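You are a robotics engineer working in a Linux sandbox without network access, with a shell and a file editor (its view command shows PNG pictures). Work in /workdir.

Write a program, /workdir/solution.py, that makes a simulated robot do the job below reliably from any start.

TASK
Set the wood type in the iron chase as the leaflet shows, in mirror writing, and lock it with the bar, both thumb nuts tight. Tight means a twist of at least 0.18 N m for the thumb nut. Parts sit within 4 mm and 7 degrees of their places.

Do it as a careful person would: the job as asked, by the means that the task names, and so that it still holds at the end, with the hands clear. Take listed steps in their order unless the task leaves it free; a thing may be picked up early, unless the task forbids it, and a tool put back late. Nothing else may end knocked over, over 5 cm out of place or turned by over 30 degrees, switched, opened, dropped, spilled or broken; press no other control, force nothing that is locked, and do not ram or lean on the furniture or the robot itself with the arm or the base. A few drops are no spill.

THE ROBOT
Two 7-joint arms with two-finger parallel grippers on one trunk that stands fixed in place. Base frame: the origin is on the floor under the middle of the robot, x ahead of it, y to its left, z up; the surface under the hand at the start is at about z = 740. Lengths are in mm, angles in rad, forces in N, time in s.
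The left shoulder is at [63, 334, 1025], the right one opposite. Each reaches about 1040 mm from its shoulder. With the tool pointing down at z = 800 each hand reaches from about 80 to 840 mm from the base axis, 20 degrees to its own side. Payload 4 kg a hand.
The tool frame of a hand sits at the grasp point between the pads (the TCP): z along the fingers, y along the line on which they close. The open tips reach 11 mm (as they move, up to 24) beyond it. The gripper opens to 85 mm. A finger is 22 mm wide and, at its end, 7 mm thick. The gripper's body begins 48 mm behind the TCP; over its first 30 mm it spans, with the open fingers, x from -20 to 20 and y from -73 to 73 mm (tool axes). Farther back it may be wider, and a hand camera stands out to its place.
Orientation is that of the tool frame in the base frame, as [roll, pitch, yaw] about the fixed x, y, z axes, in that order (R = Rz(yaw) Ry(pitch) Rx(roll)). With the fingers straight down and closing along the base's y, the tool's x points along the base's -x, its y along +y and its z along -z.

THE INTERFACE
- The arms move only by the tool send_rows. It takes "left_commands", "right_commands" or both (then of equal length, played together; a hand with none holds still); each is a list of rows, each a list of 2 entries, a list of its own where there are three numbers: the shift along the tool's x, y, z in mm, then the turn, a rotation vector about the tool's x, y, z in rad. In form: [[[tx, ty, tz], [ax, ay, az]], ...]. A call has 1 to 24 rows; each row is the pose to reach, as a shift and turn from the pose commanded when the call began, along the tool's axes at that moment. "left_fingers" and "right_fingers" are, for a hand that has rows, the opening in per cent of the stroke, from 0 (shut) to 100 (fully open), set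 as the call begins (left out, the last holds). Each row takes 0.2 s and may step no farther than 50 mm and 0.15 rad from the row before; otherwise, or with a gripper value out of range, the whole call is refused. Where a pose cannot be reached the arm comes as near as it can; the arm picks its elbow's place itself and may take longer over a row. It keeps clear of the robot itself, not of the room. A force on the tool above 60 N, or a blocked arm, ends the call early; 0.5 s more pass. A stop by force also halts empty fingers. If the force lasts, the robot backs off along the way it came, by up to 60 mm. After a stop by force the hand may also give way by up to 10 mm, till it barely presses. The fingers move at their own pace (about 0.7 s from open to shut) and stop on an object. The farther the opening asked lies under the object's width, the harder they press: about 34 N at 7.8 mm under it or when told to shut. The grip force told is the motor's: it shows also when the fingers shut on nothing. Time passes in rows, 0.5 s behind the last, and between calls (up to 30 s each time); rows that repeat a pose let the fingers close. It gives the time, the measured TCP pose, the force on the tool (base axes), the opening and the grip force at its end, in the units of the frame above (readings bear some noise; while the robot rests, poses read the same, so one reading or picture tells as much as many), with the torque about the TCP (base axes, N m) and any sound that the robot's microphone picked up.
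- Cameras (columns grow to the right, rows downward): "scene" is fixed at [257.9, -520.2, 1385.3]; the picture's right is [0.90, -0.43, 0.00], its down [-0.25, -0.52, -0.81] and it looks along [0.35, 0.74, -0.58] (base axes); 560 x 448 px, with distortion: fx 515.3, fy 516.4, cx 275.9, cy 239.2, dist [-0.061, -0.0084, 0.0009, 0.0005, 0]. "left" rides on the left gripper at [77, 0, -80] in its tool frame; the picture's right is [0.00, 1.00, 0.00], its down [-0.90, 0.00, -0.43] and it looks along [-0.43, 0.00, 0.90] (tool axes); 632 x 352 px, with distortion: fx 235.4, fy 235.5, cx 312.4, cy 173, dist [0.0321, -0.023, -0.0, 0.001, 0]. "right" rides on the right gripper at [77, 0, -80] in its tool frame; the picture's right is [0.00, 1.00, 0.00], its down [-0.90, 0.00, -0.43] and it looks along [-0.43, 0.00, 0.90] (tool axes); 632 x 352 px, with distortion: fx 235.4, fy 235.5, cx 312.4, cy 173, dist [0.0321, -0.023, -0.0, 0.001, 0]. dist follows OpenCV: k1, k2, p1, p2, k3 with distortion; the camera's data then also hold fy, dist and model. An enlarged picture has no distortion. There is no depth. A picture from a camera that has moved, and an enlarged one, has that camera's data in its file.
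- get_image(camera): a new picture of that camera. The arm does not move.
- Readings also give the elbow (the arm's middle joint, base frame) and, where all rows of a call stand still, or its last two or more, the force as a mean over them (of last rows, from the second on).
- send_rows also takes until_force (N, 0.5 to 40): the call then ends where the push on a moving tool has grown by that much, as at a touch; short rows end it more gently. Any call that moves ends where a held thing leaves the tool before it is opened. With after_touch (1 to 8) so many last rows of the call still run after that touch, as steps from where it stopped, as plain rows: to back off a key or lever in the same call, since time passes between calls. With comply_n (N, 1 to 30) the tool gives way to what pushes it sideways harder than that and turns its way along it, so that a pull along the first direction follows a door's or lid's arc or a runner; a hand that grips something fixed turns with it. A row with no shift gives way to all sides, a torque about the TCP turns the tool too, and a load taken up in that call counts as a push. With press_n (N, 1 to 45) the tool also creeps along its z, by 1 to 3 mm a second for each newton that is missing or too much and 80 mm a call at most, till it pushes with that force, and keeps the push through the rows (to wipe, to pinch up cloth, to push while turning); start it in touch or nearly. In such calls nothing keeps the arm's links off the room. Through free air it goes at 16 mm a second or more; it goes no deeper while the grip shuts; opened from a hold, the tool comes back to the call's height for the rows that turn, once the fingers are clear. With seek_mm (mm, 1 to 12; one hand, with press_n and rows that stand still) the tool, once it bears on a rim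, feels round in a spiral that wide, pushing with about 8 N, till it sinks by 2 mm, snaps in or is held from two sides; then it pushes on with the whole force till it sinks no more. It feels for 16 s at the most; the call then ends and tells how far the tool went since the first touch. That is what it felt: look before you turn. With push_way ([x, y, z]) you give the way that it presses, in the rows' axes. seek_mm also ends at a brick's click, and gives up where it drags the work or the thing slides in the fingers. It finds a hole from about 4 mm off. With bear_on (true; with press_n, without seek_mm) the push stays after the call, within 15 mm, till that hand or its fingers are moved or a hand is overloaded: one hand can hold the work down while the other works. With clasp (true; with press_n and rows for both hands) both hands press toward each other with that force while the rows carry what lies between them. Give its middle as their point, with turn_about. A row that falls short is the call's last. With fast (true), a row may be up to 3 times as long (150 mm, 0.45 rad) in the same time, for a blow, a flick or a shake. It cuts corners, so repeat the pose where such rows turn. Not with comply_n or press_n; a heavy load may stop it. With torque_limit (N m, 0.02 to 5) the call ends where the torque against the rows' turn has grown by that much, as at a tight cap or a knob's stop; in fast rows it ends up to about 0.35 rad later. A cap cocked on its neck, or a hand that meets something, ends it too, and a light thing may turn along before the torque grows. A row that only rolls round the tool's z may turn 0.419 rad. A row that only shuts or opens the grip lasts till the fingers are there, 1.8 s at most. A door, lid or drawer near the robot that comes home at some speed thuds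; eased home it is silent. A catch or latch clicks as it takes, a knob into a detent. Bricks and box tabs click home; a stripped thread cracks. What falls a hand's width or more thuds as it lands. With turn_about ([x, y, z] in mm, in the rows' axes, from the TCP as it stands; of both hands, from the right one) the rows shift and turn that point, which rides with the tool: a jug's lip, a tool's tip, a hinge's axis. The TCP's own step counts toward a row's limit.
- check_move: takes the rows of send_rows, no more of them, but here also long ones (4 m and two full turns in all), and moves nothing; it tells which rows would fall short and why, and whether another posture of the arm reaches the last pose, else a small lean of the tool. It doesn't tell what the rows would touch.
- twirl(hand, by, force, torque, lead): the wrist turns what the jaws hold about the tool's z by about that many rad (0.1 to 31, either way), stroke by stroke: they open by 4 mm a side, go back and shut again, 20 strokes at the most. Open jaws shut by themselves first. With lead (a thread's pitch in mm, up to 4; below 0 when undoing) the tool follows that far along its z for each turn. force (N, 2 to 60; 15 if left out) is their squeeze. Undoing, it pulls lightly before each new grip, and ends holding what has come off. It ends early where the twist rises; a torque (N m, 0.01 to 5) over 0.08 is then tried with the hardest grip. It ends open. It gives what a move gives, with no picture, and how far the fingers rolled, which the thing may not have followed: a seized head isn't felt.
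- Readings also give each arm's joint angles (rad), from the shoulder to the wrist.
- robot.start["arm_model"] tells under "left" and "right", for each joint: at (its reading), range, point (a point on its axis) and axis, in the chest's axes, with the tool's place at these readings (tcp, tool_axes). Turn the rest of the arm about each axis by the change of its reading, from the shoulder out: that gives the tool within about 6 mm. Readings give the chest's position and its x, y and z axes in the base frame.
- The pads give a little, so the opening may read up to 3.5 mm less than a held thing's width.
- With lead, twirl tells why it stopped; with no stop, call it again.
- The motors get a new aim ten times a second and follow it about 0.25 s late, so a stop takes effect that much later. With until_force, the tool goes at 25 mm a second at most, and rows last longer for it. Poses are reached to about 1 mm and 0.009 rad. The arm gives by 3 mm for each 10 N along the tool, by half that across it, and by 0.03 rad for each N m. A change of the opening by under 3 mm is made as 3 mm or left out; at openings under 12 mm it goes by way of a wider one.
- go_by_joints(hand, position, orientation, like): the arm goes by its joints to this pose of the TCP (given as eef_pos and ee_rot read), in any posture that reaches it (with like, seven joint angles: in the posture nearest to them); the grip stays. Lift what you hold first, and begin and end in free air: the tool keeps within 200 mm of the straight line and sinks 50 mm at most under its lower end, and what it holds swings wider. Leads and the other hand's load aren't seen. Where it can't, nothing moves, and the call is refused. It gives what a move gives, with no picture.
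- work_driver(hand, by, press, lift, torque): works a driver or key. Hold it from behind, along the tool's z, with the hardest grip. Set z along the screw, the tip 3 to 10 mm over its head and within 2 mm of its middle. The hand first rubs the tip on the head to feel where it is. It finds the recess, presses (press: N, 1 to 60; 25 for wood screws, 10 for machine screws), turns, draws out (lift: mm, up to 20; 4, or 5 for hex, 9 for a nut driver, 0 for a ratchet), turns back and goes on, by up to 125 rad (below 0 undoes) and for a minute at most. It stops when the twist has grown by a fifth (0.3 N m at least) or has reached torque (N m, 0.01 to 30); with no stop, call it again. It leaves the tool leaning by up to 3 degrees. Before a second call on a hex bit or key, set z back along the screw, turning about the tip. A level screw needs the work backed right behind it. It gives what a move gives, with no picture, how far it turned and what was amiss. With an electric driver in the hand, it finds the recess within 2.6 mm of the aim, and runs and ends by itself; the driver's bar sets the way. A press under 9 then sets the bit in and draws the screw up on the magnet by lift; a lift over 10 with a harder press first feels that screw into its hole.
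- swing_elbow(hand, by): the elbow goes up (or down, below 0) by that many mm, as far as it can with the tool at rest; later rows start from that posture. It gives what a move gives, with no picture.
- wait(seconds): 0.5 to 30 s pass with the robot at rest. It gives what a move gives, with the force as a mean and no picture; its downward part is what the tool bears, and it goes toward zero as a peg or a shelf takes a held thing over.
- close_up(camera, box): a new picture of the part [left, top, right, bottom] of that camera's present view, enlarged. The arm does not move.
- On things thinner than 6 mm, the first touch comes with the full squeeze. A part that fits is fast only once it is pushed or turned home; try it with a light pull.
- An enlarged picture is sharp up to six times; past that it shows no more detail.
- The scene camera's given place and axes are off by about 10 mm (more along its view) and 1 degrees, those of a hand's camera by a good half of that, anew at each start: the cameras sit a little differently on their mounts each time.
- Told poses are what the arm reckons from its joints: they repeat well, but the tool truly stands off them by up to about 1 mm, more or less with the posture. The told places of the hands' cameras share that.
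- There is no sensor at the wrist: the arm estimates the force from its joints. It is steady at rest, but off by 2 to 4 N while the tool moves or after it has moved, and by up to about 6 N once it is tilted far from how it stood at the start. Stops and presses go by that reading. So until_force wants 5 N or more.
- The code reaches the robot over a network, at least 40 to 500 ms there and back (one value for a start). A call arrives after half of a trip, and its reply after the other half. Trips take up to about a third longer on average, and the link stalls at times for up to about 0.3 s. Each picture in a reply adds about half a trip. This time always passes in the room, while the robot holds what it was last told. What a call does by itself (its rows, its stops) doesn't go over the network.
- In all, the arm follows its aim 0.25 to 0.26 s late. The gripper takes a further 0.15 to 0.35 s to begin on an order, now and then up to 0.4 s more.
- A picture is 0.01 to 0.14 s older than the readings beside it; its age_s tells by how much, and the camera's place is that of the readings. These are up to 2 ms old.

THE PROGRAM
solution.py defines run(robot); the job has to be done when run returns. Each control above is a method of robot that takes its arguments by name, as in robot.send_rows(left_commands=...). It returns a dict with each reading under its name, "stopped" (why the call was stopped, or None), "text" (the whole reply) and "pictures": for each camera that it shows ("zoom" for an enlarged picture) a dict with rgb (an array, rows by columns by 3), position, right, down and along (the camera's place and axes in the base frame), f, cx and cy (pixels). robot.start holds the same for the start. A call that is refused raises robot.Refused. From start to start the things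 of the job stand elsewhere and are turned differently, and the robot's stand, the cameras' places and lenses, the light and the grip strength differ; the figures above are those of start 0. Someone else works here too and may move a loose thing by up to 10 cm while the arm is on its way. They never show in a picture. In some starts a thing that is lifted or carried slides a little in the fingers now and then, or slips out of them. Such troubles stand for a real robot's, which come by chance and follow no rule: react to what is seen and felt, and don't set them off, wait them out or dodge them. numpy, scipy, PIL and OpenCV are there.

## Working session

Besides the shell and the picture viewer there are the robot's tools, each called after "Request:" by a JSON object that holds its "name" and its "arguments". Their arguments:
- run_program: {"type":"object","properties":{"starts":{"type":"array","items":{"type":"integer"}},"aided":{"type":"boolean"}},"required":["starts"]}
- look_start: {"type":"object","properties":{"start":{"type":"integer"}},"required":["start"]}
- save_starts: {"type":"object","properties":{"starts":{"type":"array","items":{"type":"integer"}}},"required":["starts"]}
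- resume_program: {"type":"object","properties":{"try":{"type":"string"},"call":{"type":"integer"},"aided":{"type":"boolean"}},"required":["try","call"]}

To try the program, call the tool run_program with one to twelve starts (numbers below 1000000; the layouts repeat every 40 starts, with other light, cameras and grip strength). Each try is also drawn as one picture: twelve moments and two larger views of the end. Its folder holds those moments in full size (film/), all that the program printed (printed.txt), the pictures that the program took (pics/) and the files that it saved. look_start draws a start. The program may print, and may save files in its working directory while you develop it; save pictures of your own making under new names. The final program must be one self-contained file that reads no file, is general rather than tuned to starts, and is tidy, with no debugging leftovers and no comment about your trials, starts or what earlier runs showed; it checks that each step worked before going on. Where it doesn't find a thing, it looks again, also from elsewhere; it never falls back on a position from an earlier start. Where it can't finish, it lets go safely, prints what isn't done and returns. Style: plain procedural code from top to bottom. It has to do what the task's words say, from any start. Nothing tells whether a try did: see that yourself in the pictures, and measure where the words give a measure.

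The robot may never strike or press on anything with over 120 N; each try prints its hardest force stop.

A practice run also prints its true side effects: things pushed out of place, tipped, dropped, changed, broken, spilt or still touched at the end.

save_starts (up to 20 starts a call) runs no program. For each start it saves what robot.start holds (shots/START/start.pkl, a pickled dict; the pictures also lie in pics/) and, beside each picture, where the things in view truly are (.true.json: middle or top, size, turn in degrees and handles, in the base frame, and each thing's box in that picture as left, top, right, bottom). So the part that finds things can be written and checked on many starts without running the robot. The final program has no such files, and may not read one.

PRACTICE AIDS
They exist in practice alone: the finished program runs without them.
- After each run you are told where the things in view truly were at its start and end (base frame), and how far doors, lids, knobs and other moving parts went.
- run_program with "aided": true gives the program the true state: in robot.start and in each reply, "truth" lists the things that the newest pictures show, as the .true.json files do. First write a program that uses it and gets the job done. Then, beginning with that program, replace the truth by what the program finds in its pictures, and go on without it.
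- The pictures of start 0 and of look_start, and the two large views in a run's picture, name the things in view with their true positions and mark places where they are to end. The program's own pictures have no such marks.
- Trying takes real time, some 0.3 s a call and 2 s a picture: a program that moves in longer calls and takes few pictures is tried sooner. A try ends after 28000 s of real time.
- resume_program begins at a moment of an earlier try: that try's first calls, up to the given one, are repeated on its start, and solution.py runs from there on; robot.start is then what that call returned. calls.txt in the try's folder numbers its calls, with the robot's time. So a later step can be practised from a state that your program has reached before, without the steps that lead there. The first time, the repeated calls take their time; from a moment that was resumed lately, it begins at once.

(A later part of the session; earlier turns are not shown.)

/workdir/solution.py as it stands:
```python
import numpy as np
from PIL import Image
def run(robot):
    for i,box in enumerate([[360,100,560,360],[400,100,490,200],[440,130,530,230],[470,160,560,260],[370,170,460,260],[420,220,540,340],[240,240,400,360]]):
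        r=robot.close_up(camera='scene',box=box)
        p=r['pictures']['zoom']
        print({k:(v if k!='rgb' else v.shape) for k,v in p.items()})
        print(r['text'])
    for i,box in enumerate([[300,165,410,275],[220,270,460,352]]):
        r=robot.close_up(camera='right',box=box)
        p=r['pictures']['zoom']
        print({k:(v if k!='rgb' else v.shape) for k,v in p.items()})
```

View /workdir/runs/004_start0/film.png

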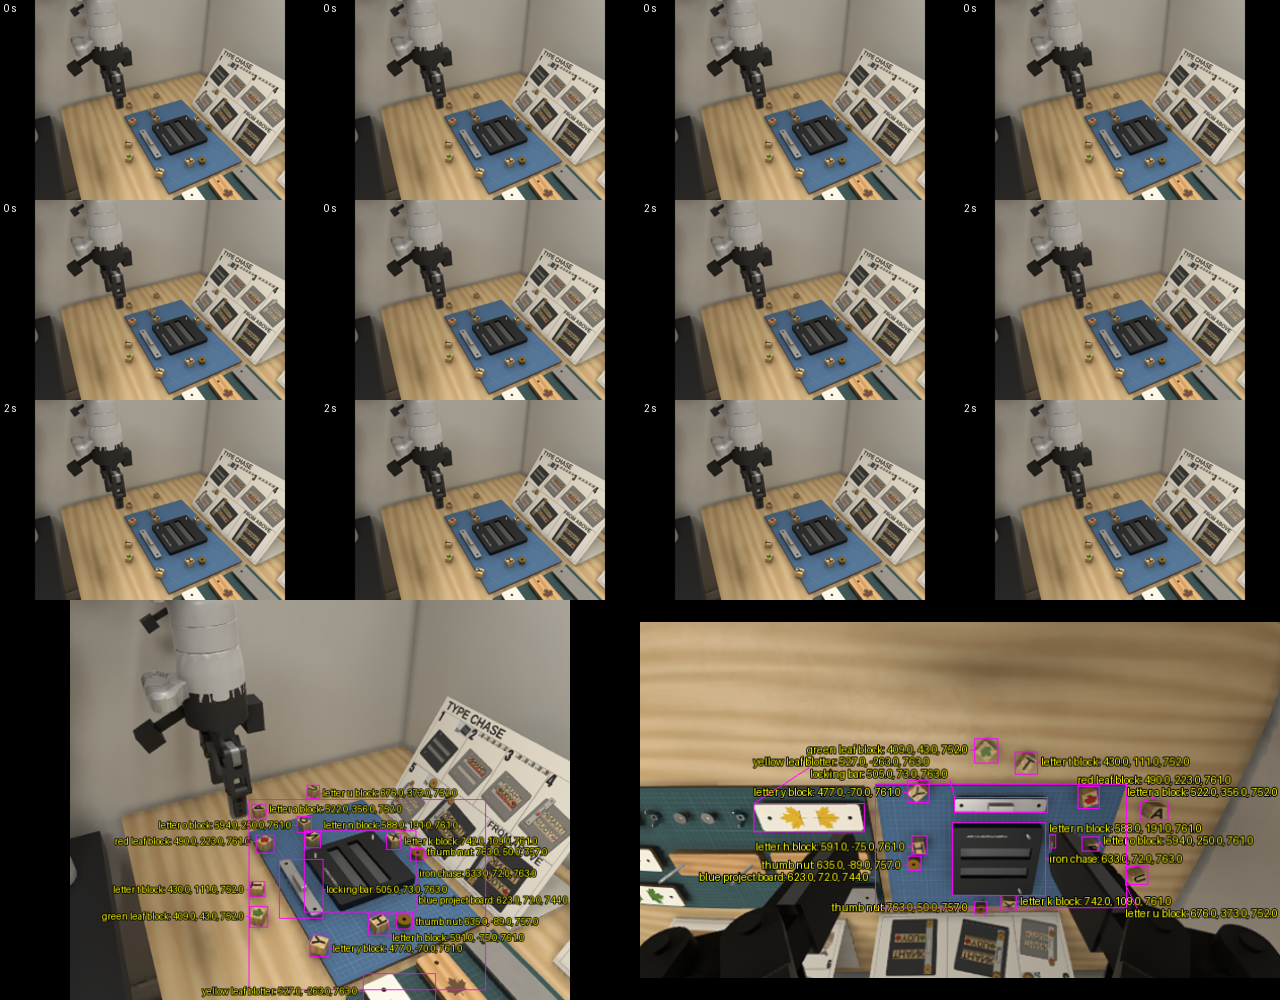

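```bash
cd /workdir; python3 -c "
from PIL import Image
ims=[Image.open(f'runs/004_start0/pics/00{i}_zoom.png') for i in range(1,10)]
W=Image.new('RGB',(1680,890))
for i in range(6): W.paste(ims[i],((i%3)*560,(i//3)*445))
W.save('pics/leaf1.png')
W=Image.new('RGB',(1264,800))
W.paste(ims[6],(0,0));W.paste(ims[7],(632,0));W.paste(ims[8],(632,400))
W.save('pics/leaf2.png')
"
```

```text
(no output)
```

View /workdir/pics/leaf1.png

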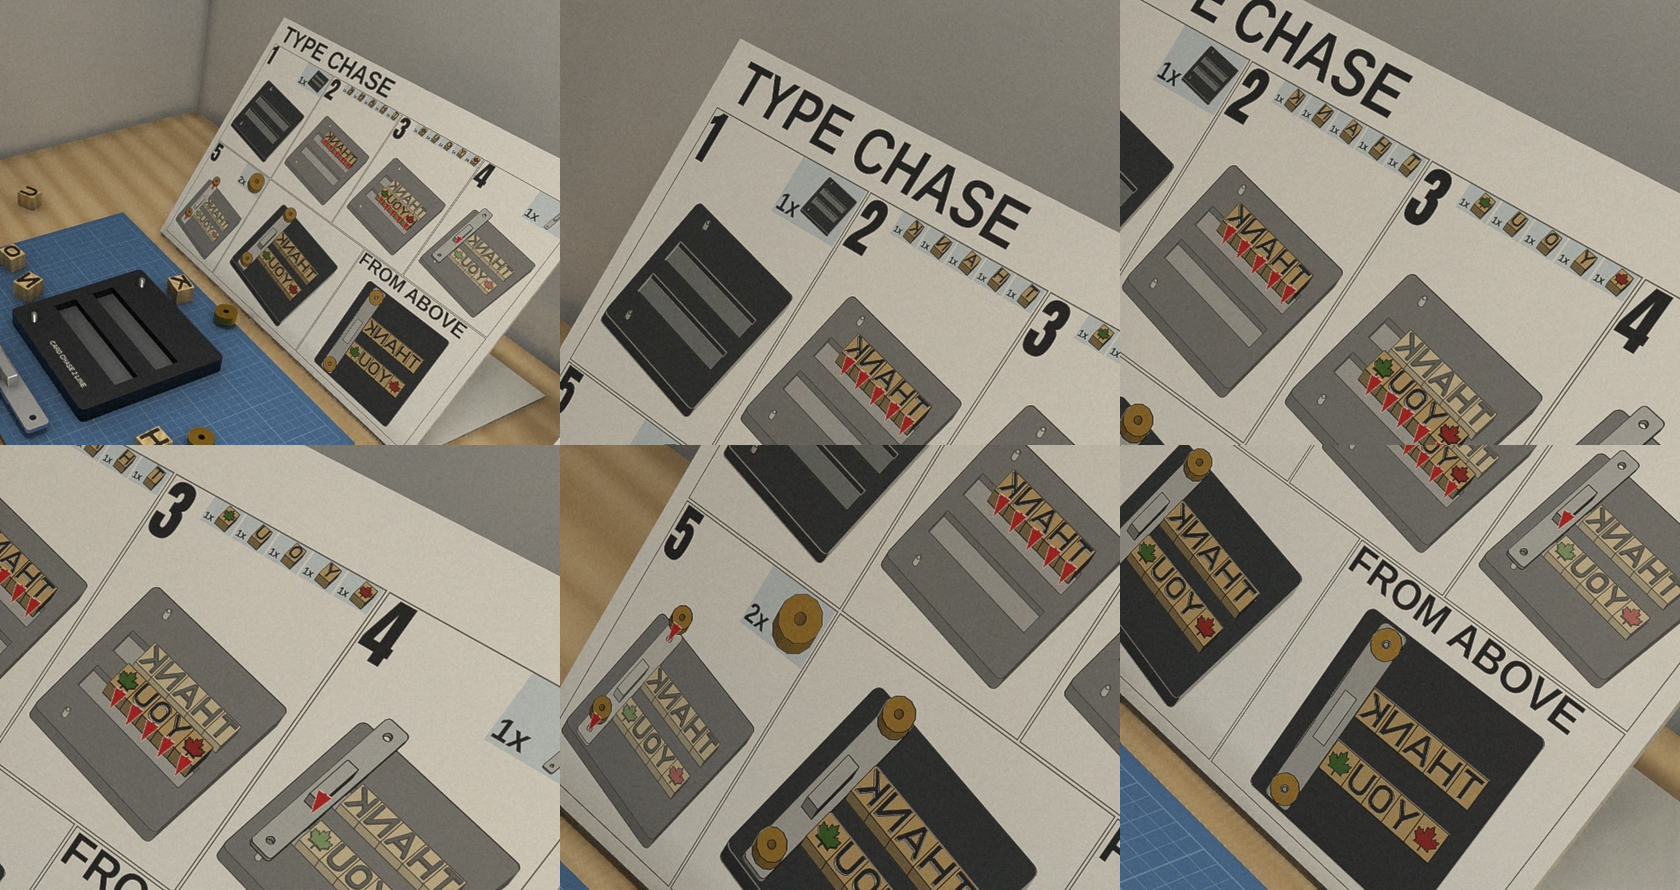

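View /workdir/pics/leaf2.png

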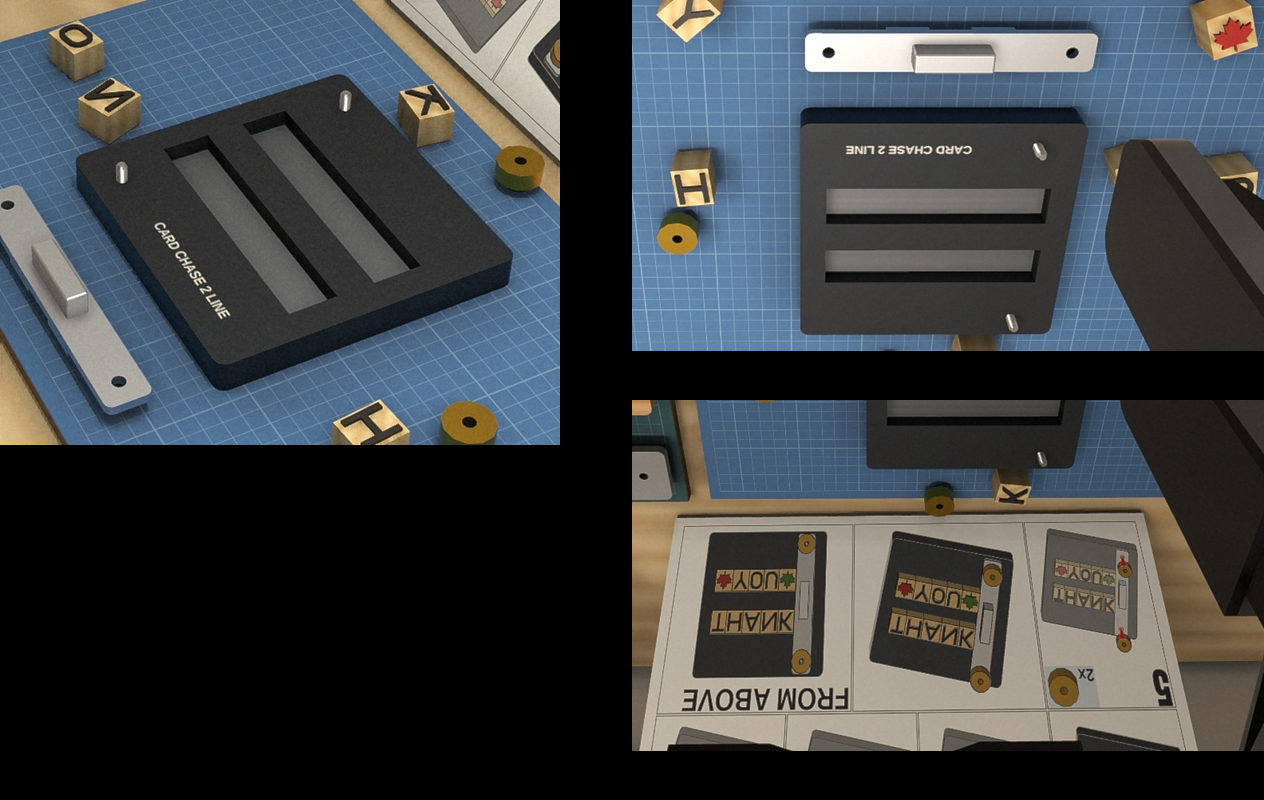

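```bash
mkdir -p /workdir/dev; cd /workdir; cat > dev/base0.py <<'E'
import numpy as np, cv2, pickle, os, time
from scipy.spatial.transform import Rotation as Rot
S={}
def rz(a): return Rot.from_euler('z',a).as_matrix()
def ry(a): return Rot.from_euler('y',a).as_matrix()
def rx(a): return Rot.from_euler('x',a).as_matrix()
def mk(R,p):
    T=np.eye(4);T[:3,:3]=R;T[:3,3]=p;return T
def tool(h):
    r=S['r'];return mk(Rot.from_euler('xyz',r[h+'_ee_rot']).as_matrix(),r[h+'_eef_pos'])
DOWN=np.diag([-1.,1,-1])
def down(p,yaw=0,pitch=0):
    return mk(rz(np.radians(yaw))@DOWN@ry(np.radians(pitch)),p)
def call(name,**k):
    r=getattr(S['robot'],name)(**k)
    if 'left_eef_pos' in r: S['r']=r
    return r
def go(h,T,step=40,rstep=0.14,**k):
    while True:
        D=np.linalg.inv(tool(h))@T
        t=D[:3,3];w=Rot.from_matrix(D[:3,:3]).as_rotvec()
        n=max(1,int(np.ceil(max(np.linalg.norm(t)/step,np.linalg.norm(w)/rstep))))
        rows=[[list(t*i/n),list(w*i/n)] for i in range(1,min(n,24)+1)]
        kk={h+'_commands':rows}; kk.update(k)
        r=call('send_rows',**kk)
        if n<=24 or r['stopped']: return r
def grip(h,mm,n=1):
    return call('send_rows',**{h+'_commands':[[[0,0,0],[0,0,0]]]*n,h+'_fingers':mm/85*100})
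REC=[]
def shot(cam,box=None,tag=''):
    r=call('get_image',camera=cam) if box is None else call('close_up',camera=cam,box=box)
    p=r['pictures'][cam if box is None else 'zoom']
    REC.append(dict(tag=tag,cam=cam,pic=p,left=tool('left'),right=tool('right'),truth=r.get('truth'),w=(S['r']['left_gripper_width'],S['r']['right_gripper_width'])))
    return p
def begin(robot):
    S['robot']=robot;S['r']=robot.start
def dump(name='rec.pkl'):
    pickle.dump(REC,open(name,'wb'))
E
cat dev/base0.py > solution.py; cat >> solution.py <<'E'
def run(robot):
    begin(robot)
    print(os.getcwd(), os.path.exists('/workdir/dev/base0.py'), os.cpu_count())
    t0=time.time()
    r=go('right',down([420,-200,1000]))
    print(r['text'], list(r.keys()), list(r['pictures'].keys()))
    print(time.time()-t0)
    # camera straight down over chase
    for i,(p,yaw,pitch) in enumerate([([600,72,900],0,0),([633+35,72,880],0,-25),([600,100,900],60,0),([640,120,900],150,0)]):
        r=go('left',down(p,yaw,pitch)); print(r['left_eef_pos'],r['left_ee_rot'],r['left_joint angles'],r['stopped'],time.time()-t0)
        shot('left',tag=f'c{i}')
        shot('left',[158,88,474,264],tag=f'c{i}z')
        print(time.time()-t0)
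    r=go('left',down([500,100,900],0,0))
    shot('scene');shot('scene',[130,100,330,330])
    r=robot.check_move(left_commands=[[[-400,0,100],[0,0,0]],[[0,0,0],[0,0,1.5]],[[0,0,0],[0,0,-1.5]]]); print(r['text'],list(r.keys()))
    dump()
E
```

```text
(no output)
```

Request:
{"name": "run_program", "arguments": {"starts": [0], "aided": true}}

```text
start 0: the program ran to its end; ended at 14 s after 17 calls; force stops 0; side effects: none; picture: runs/005_start0/film.png
truly, at the start (base frame, mm): iron chase middle [633.0, 72.0, 763.0], turned -90.0 degrees; letter t block middle [430.0, 111.0, 752.0], turned 60.0 degrees; letter h block middle [591.0, -75.0, 761.0], turned -85.0 degrees; letter a block middle [522.0, 356.0, 752.0], turned 87.0 degrees; letter n block middle [588.0, 191.0, 761.0], turned 111.0 degrees; letter k block middle [742.0, 109.0, 761.0], turned -8.0 degrees; red leaf block middle [490.0, 223.0, 761.0], turned 112.0 degrees; letter y block middle [477.0, -70.0, 761.0], turned 42.0 degrees; letter o block middle [594.0, 250.0, 761.0], turned -170.0 degrees; letter u block middle [676.0, 373.0, 752.0], turned 27.0 degrees; green leaf block middle [409.0, 43.0, 752.0], turned -41.0 degrees; locking bar middle [505.0, 73.0, 763.0], turned 0.0 degrees; thumb nut middle [763.0, 50.0, 757.0], turned -36.0 degrees; thumb nut middle [635.0, -89.0, 757.0], turned -97.0 degrees; blue project board middle [623.0, 72.0, 744.0], turned -90.0 degrees; yellow leaf blotter middle [527.0, -263.0, 763.0], turned -90.0 degrees
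truly, at the end (base frame, mm): iron chase middle [633.0, 72.0, 763.0], turned -90.0 degrees; letter t block middle [430.0, 111.0, 752.0], turned 60.0 degrees; letter h block middle [591.0, -75.0, 761.0], turned -85.0 degrees; letter a block middle [522.0, 356.0, 752.0], turned 87.0 degrees; letter n block middle [588.0, 191.0, 761.0], turned 111.0 degrees; letter k block middle [742.0, 109.0, 761.0], turned -8.0 degrees; red leaf block middle [490.0, 223.0, 761.0], turned 112.0 degrees; letter y block middle [477.0, -70.0, 761.0], turned 42.0 degrees; letter o block middle [594.0, 250.0, 761.0], turned -170.0 degrees; letter u block middle [676.0, 373.0, 752.0], turned 27.0 degrees; green leaf block middle [409.0, 43.0, 752.0], turned -41.0 degrees; locking bar middle [505.0, 73.0, 763.0], turned 0.0 degrees; thumb nut middle [763.0, 50.0, 757.0], turned -36.0 degrees; thumb nut middle [635.0, -89.0, 757.0], turned -97.0 degrees; blue project board middle [623.0, 72.0, 744.0], turned -90.0 degrees; yellow leaf blotter middle [527.0, -263.0, 763.0], turned -90.0 degrees
/workdir/runs/005_start0 True 2
time: 1.9
left_eef_pos: [446.0, 410.2, 1093.2]
left_ee_rot: [3.138, 0.0, 3.141]
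left_wrist_force: [1.7, 3.0, -0.5]
left_moment: [-0.47, 0.23, 0.03]
left_gripper_width: 85.1
left_finger_force: 0.1
left_joint angles: [0.595, 0.281, 1.079, 1.511, -0.244, 1.496, -2.656]
left_elbow: [166.0, 269.0, 1426.7]
right_eef_pos: [419.4, -200.4, 999.2]
right_ee_rot: [3.138, 0.002, -3.142]
right_wrist_force: [-1.7, 0.2, -0.3]
right_moment: [-0.13, -0.25, 0.07]
right_gripper_width: 85.1
right_finger_force: 0.1
right_joint angles: [0.391, 0.223, 0.063, 1.761, -0.017, 1.155, 2.819]
right_elbow: [147.8, -299.2, 1435.1]
right joints allow a turn about the tool's z of: [6.283, -0.349]
chest position: [-0.0, 0.1, 1024.8]
chest axes: [[1.0, -0.0001, 0.0], [0.0001, 1.0, 0.0], [0.0, 0.0, 1.0]] ['stopped', 'text', 'time', 'left_eef_pos', 'left_ee_rot', 'left_wrist_force', 'left_moment', 'left_gripper_width', 'left_finger_force', 'left_joint angles', 'left_elbow', 'right_eef_pos', 'right_ee_rot', 'right_wrist_force', 'right_moment', 'right_gripper_width', 'right_finger_force', 'right_joint angles', 'right_elbow', "right joints allow a turn about the tool's z of", 'chest position', 'chest axes', 'truth', 'pictures'] []
0.5018200874328613
[601.0, 73.6, 900.7] [3.138, 0.0, 3.141] [0.908, 1.012, 1.157, 1.138, -0.89, 1.482, -3.063] None 1.303497552871704
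2.431910753250122
[667.0, 70.0, 879.4] [-3.135, 0.433, -3.14] [1.08, 1.019, 1.215, 1.459, -1.077, 0.911, -2.89] None 2.934535264968872
3.652066946029663
[650.9, 77.0, 883.6] [-3.098, 0.339, -2.89] [1.098, 1.398, 1.836, 1.389, -1.513, 1.527, -3.061] None 4.092658281326294
4.777673721313477
[651.1, 77.0, 884.1] [-3.094, 0.339, -2.89] [1.096, 1.396, 1.834, 1.389, -1.513, 1.525, -3.06] None 5.035012483596802
5.856793403625488
left hand would fall short: row 1, 2, 3 (row 1: joint 7 at its end (1 is at the shoulder); short by 211.0 mm and 0.0 rad; another posture of the arm reaches the last pose) ['stopped', 'text', 'left hand would fall short', 'truth', 'pictures']
```

```bash
cd /workdir; cat > dev/mont.py <<'E'
import sys
from PIL import Image, ImageDraw
def mont(ims,cols,out,scale=1,labels=None):
    ims=[Image.open(i) if isinstance(i,str) else (i if isinstance(i,Image.Image) else Image.fromarray(i)) for i in ims]
    if scale!=1: ims=[i.resize((int(i.width*scale),int(i.height*scale)),Image.LANCZOS) for i in ims]
    w=max(i.width for i in ims);h=max(i.height for i in ims)
    W=Image.new('RGB',(w*cols,h*((len(ims)+cols-1)//cols)))
    for k,i in enumerate(ims):
        W.paste(i,((k%cols)*w,(k//cols)*h))
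        if labels: ImageDraw.Draw(W).text(((k%cols)*w+2,(k//cols)*h+2),str(labels[k]),fill=(255,255,0))
    W.save(out)
if __name__=='__main__':
    mont(sys.argv[3:],int(sys.argv[2]),sys.argv[1])
E
ls runs/005_start0/pics/*.png; python3 dev/mont.py pics/m.png 2 runs/005_start0/pics/00[1-4]*.png runs/005_start0/pics/009*.png runs/005_start0/pics/010*.png
```

```text
runs/005_start0/pics/000_left.png
runs/005_start0/pics/000_right.png
runs/005_start0/pics/000_scene.png
runs/005_start0/pics/004_left.png
runs/005_start0/pics/005_zoom.png
runs/005_start0/pics/007_left.png
runs/005_start0/pics/008_zoom.png
runs/005_start0/pics/010_left.png
runs/005_start0/pics/011_zoom.png
runs/005_start0/pics/014_left.png
runs/005_start0/pics/015_zoom.png
runs/005_start0/pics/017_scene.png
runs/005_start0/pics/018_zoom.pngTraceback (most recent call last):
  File "/workdir/dev/mont.py", line 13, in <module>
    mont(sys.argv[3:],int(sys.argv[2]),sys.argv[1])
    ~~~~^^^^^^^^^^^^^^^^^^^^^^^^^^^^^^^^^^^^^^^^^^^
  File "/workdir/dev/mont.py", line 4, in mont
    ims=[Image.open(i) if isinstance(i,str) else (i if isinstance(i,Image.Image) else Image.fromarray(i)) for i in ims]
         ~~~~~~~~~~^^^
    fp = builtins.open(filename, "rb")
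FileNotFoundError: [Errno 2] No such file or directory: 'runs/005_start0/pics/009*.png'
```

View /workdir/pics/m.png

```text
The path /workdir/pics/m.png does not exist. Please provide a valid path.
```

```bash
cd /workdir; P=runs/005_start0/pics; python3 dev/mont.py pics/m.png 2 $P/004_left.png $P/005_zoom.png $P/007_left.png $P/008_zoom.png $P/017_scene.png $P/018_zoom.png
```

```text
(no output)
```

View /workdir/pics/m.png

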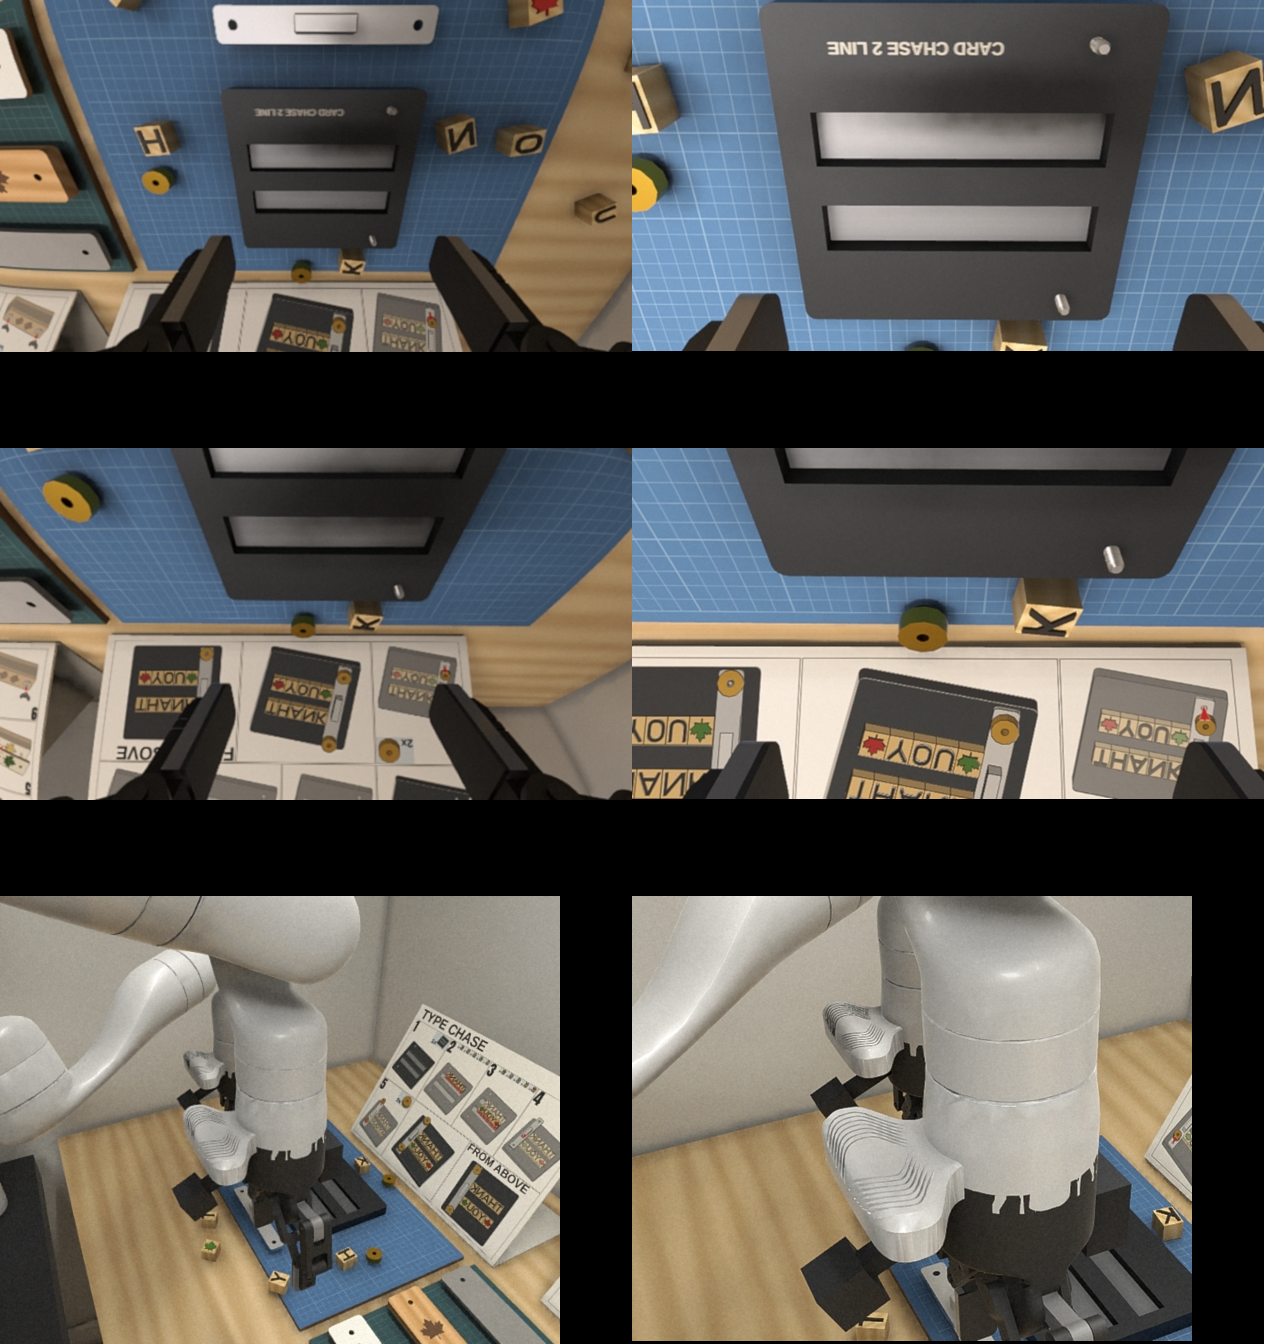

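```bash
cd /workdir; python3 -c "
import sys,pickle; sys.path.insert(0,'dev')
from mont import mont
ims=[pickle.load(open(f'shots/{s}/start.pkl','rb'))['pictures']['scene']['rgb'] for s in range(30)]
mont(ims,6,'pics/m.png',0.55,list(range(30)))
"
```

```text
(no output)
```

View /workdir/pics/m.png

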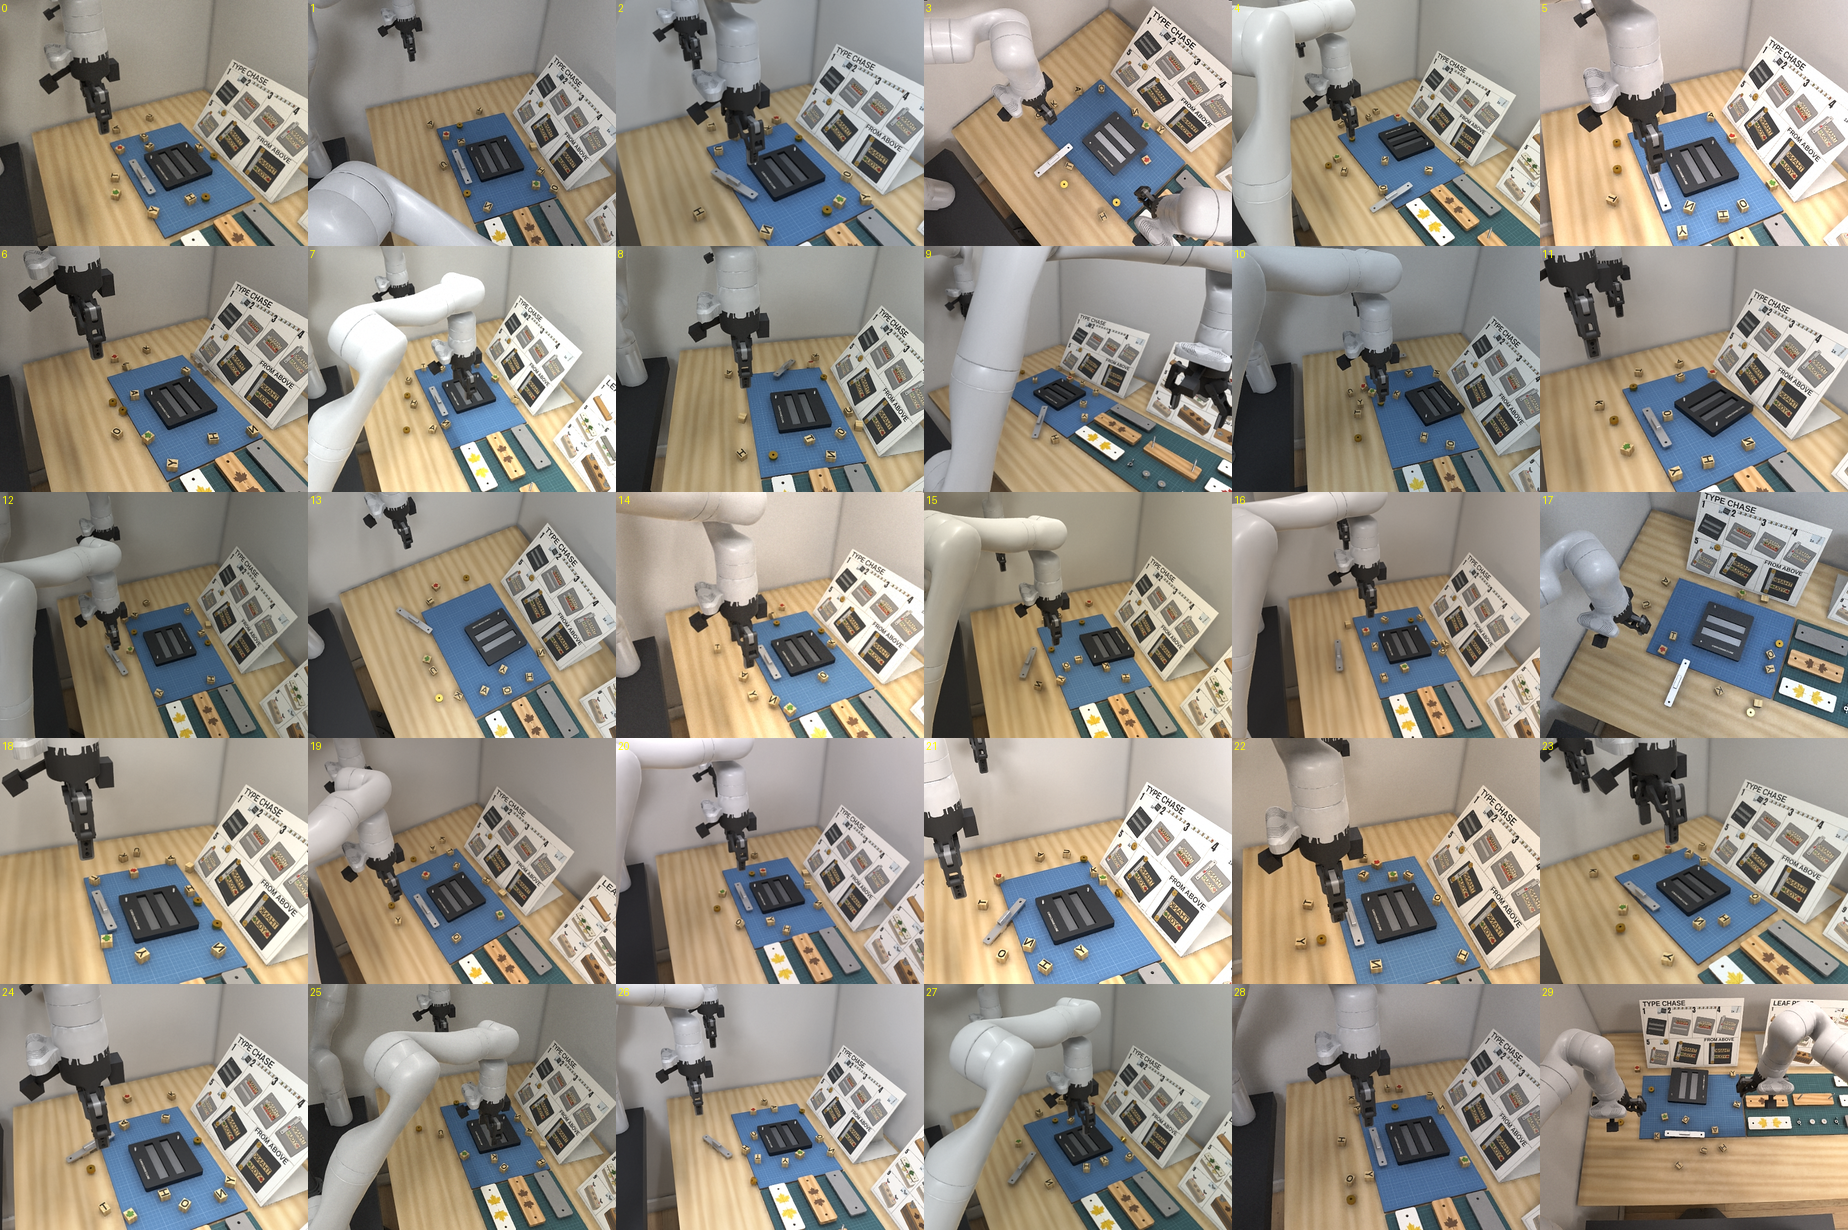

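```bash
cd /workdir; cat > dev/kin0.py <<'E'
import pickle,numpy as np
from scipy.spatial.transform import Rotation as Rot
np.set_printoptions(precision=3,suppress=True,linewidth=200)
def fk(m,q):
    T=np.eye(4);ax=[];pt=[]
    for a,p,q0,qq in zip(m['axis'],m['point'],m['at'],q):
        a=np.array(a);a=a/np.linalg.norm(a);p=np.array(p)
        ax.append(T[:3,:3]@a);pt.append(T[:3,:3]@p+T[:3,3])
        R=Rot.from_rotvec(a*(qq-q0)).as_matrix();D=np.eye(4);D[:3,:3]=R;D[:3,3]=p-R@p;T=T@D
    E=np.eye(4);E[:3,:3]=np.array(m['tool_axes']).T;E[:3,3]=m['tcp']
    return T@E,np.array(ax),np.array(pt)
for s in [0,1,5]:
    st=pickle.load(open(f'shots/{s}/start.pkl','rb'))
    for h in ['left','right']:
        m=st['arm_model'][h]
        T,ax,pt=fk(m,np.zeros(7))
        if s<2: print(s,h,'zero pose');print(np.c_[ax,pt]);print(T[:3])
m=pickle.load(open(f'shots/1/start.pkl','rb'))['arm_model']['left']
for q in ([0.908, 1.012, 1.157, 1.138, -0.89, 1.482, -3.063],[1.08, 1.019, 1.215, 1.459, -1.077, 0.911, -2.89],[1.098, 1.398, 1.836, 1.389, -1.513, 1.527, -3.061]):
    print(fk(m,q)[0][:3,3]+[0,0,1024.8])
E
python3 dev/kin0.py
```

```text
0 left zero pose
[[   0.       0.      -1.      60.     330.    -128.4  ]
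 [   0.       1.       0.      59.963  335.408    0.   ]
 [   0.       0.       1.      59.987  341.714  210.368]
 [   0.       1.      -0.      60.056  335.365  420.797]
 [  -0.       0.       1.      60.032  328.968  629.212]
 [   0.       1.      -0.      60.028  328.823  735.154]
 [  -0.       0.       1.      59.974  328.694  902.654]]
[[  -1.       0.      -0.      59.949]
 [  -0.      -1.       0.     328.727]
 [  -0.       0.       1.    1044.655]]
0 right zero pose
[[   0.       0.       1.      60.    -330.    -128.4  ]
 [  -0.       1.       0.      60.025 -335.374    0.   ]
 [  -0.      -0.      -1.      59.975 -341.764  210.374]
 [   0.       1.       0.      60.036 -335.355  420.753]
 [  -0.      -0.      -1.      60.035 -329.015  629.124]
 [   0.       1.      -0.      60.037 -328.834  735.071]
 [  -0.      -0.      -1.      60.039 -328.685  902.571]]
[[  -1.      -0.       0.      59.994]
 [   0.      -1.       0.    -328.713]
 [   0.       0.       1.    1044.571]]
1 left zero pose
[[   0.       0.      -1.      60.     330.    -128.4  ]
 [   0.       1.       0.      59.985  335.36     0.   ]
 [   0.       0.       1.      59.983  341.733  210.374]
 [  -0.       1.      -0.      60.063  335.38   420.771]
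 [  -0.       0.       1.      60.029  329.046  629.161]
 [  -0.       1.      -0.      60.028  328.86   735.033]
 [  -0.       0.       1.      59.969  328.619  902.533]]
[[  -1.       0.      -0.      59.957]
 [  -0.      -1.       0.     328.552]
 [  -0.       0.       1.    1044.533]]
1 right zero pose
[[   0.       0.       1.      60.    -330.    -128.4  ]
 [  -0.       1.       0.      59.965 -335.415    0.   ]
 [   0.      -0.      -1.      59.93  -341.699  210.416]
 [  -0.       1.      -0.      59.992 -335.285  420.735]
 [   0.      -0.      -1.      59.965 -328.95   629.128]
 [   0.       1.      -0.      59.912 -328.745  735.112]
 [   0.       0.      -1.      59.932 -328.568  902.612]]
[[  -1.       0.      -0.      59.912]
 [  -0.      -1.      -0.    -328.528]
 [  -0.      -0.       1.    1044.612]]
[601.189  73.472 901.139]
[667.512  71.446 880.131]
[650.522  76.471 882.948]
```

```bash
cd /workdir; cat dev/base0.py > solution.py; cat >> solution.py <<'E'
def gj(h,T,like=None):
    k=dict(hand=h,position=list(T[:3,3]),orientation=list(Rot.from_matrix(T[:3,:3]).as_euler('xyz')))
    if like is not None:k['like']=list(like)
    r=call('go_by_joints',**k);print(r[h+'_eef_pos'],r[h+'_joint angles'],r['time'],r['stopped']);return r
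def run(robot):
    begin(robot)
    c=robot.start['pictures']['scene']
    P=c['position']+620*c['along']+c['down']*60
    z=c['down']
    for name,y in (('side',c['along']),('front',c['right']),('back',-c['right'])):
        x=np.cross(y,z)
        T=mk(np.c_[x,y,z],P)
        try: gj('right',T)
        except robot.Refused as e: print(e);continue
        shot('scene',[150,100,400,340],tag=name)
        for w in ([85,34,20,0] if name!='back' else [34]):
            grip('right',w); print(S['r']['right_gripper_width'])
            shot('scene',[200,190,350,320],tag=f'{name}{w}')
            if name=='side': shot('right',tag=f'own{w}')
    dump()
E
```

```text
(no output)
```

Request:
{"name": "run_program", "arguments": {"starts": [0], "aided": true}}

```text
start 0: the program ran to its end; ended at 32 s after 28 calls; force stops 0; side effects: none; picture: runs/006_start0/film.png
truly, at the start (base frame, mm): iron chase middle [633.0, 72.0, 763.0], turned -90.0 degrees; letter t block middle [430.0, 111.0, 752.0], turned 60.0 degrees; letter h block middle [591.0, -75.0, 761.0], turned -85.0 degrees; letter a block middle [522.0, 356.0, 752.0], turned 87.0 degrees; letter n block middle [588.0, 191.0, 761.0], turned 111.0 degrees; letter k block middle [742.0, 109.0, 761.0], turned -8.0 degrees; red leaf block middle [490.0, 223.0, 761.0], turned 112.0 degrees; letter y block middle [477.0, -70.0, 761.0], turned 42.0 degrees; letter o block middle [594.0, 250.0, 761.0], turned -170.0 degrees; letter u block middle [676.0, 373.0, 752.0], turned 27.0 degrees; green leaf block middle [409.0, 43.0, 752.0], turned -41.0 degrees; locking bar middle [505.0, 73.0, 763.0], turned 0.0 degrees; thumb nut middle [763.0, 50.0, 757.0], turned -36.0 degrees; thumb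 nut middle [635.0, -89.0, 757.0], turned -97.0 degrees; blue project board middle [623.0, 72.0, 744.0], turned -90.0 degrees; yellow leaf blotter middle [527.0, -263.0, 763.0], turned -90.0 degrees
truly, at the end (base frame, mm): iron chase middle [633.0, 72.0, 763.0], turned -90.0 degrees; letter t block middle [430.0, 111.0, 752.0], turned 60.0 degrees; letter h block middle [591.0, -75.0, 761.0], turned -85.0 degrees; letter a block middle [522.0, 356.0, 752.0], turned 87.0 degrees; letter n block middle [588.0, 191.0, 761.0], turned 111.0 degrees; letter k block middle [742.0, 109.0, 761.0], turned -8.0 degrees; red leaf block middle [490.0, 223.0, 761.0], turned 112.0 degrees; letter y block middle [477.0, -70.0, 761.0], turned 42.0 degrees; letter o block middle [594.0, 250.0, 761.0], turned -170.0 degrees; letter u block middle [676.0, 373.0, 752.0], turned 27.0 degrees; green leaf block middle [409.0, 43.0, 752.0], turned -41.0 degrees; locking bar middle [505.0, 73.0, 763.0], turned 0.0 degrees; thumb nut middle [763.0, 50.0, 757.0], turned -36.0 degrees; thumb nut middle [635.0, -89.0, 757.0], turned -97.0 degrees; yellow leaf blotter middle [527.0, -263.0, 763.0], turned -90.0 degrees; press lid middle [625.0, -263.0, 767.0], turned -90.0 degrees
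[458.9, -94.7, 976.7] [0.878, 0.864, 0.447, 0.977, 0.021, 1.869, 2.218] 2.1 None
85.1
33.9
20.0
0.0
[459.3, -95.1, 976.2] [0.909, 0.876, 0.531, 0.979, -0.026, 1.869, 0.679] 13.6 None
85.1
34.4
20.3
0.0
[458.5, -95.0, 976.4] [0.953, 0.892, 0.646, 0.986, -0.093, 1.871, -2.407] 30.4 None
33.9
```

```bash
cd /workdir; cat > dev/v1.py <<'E'
import pickle,numpy as np,cv2,sys
sys.path.insert(0,'dev')
from mont import mont
R=pickle.load(open('runs/006_start0/rec.pkl','rb'))
def proj(p,X):
    d=np.atleast_2d(X)-p['position'];return np.c_[d@p['right']/(d@p['along'])*p['f']+p['cx'],d@p['down']/(d@p['along'])*p['f']+p['cy']]
out=[];lab=[]
for r in R:
    if r['tag'] not in('side','side34','front','front85','front34','front20'):continue
    im=r['pic']['rgb'].copy();T=r['right']
    im=(255*(im/255.)**0.6).astype(np.uint8)
    ax=0 if 'side' in r['tag'] else 1
    st=20 if r['tag'] in('side','front') else 10
    for a in range(-120,121,st):
        for b in range(-220,41,st):
            X=np.zeros(3);X[ax]=a;X[2]=b
            u=proj(r['pic'],T[:3,:3]@X+T[:3,3])[0]
            cv2.circle(im,tuple(np.round(u).astype(int)),1 if a or b else 3,(255,0,0) if a and b else (0,255,0),-1)
    out.append(im);lab.append(r['tag'])
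mont(out,3,'pics/m.png',1.1,lab)
E
python3 dev/v1.py
```

```text
(no output)
```

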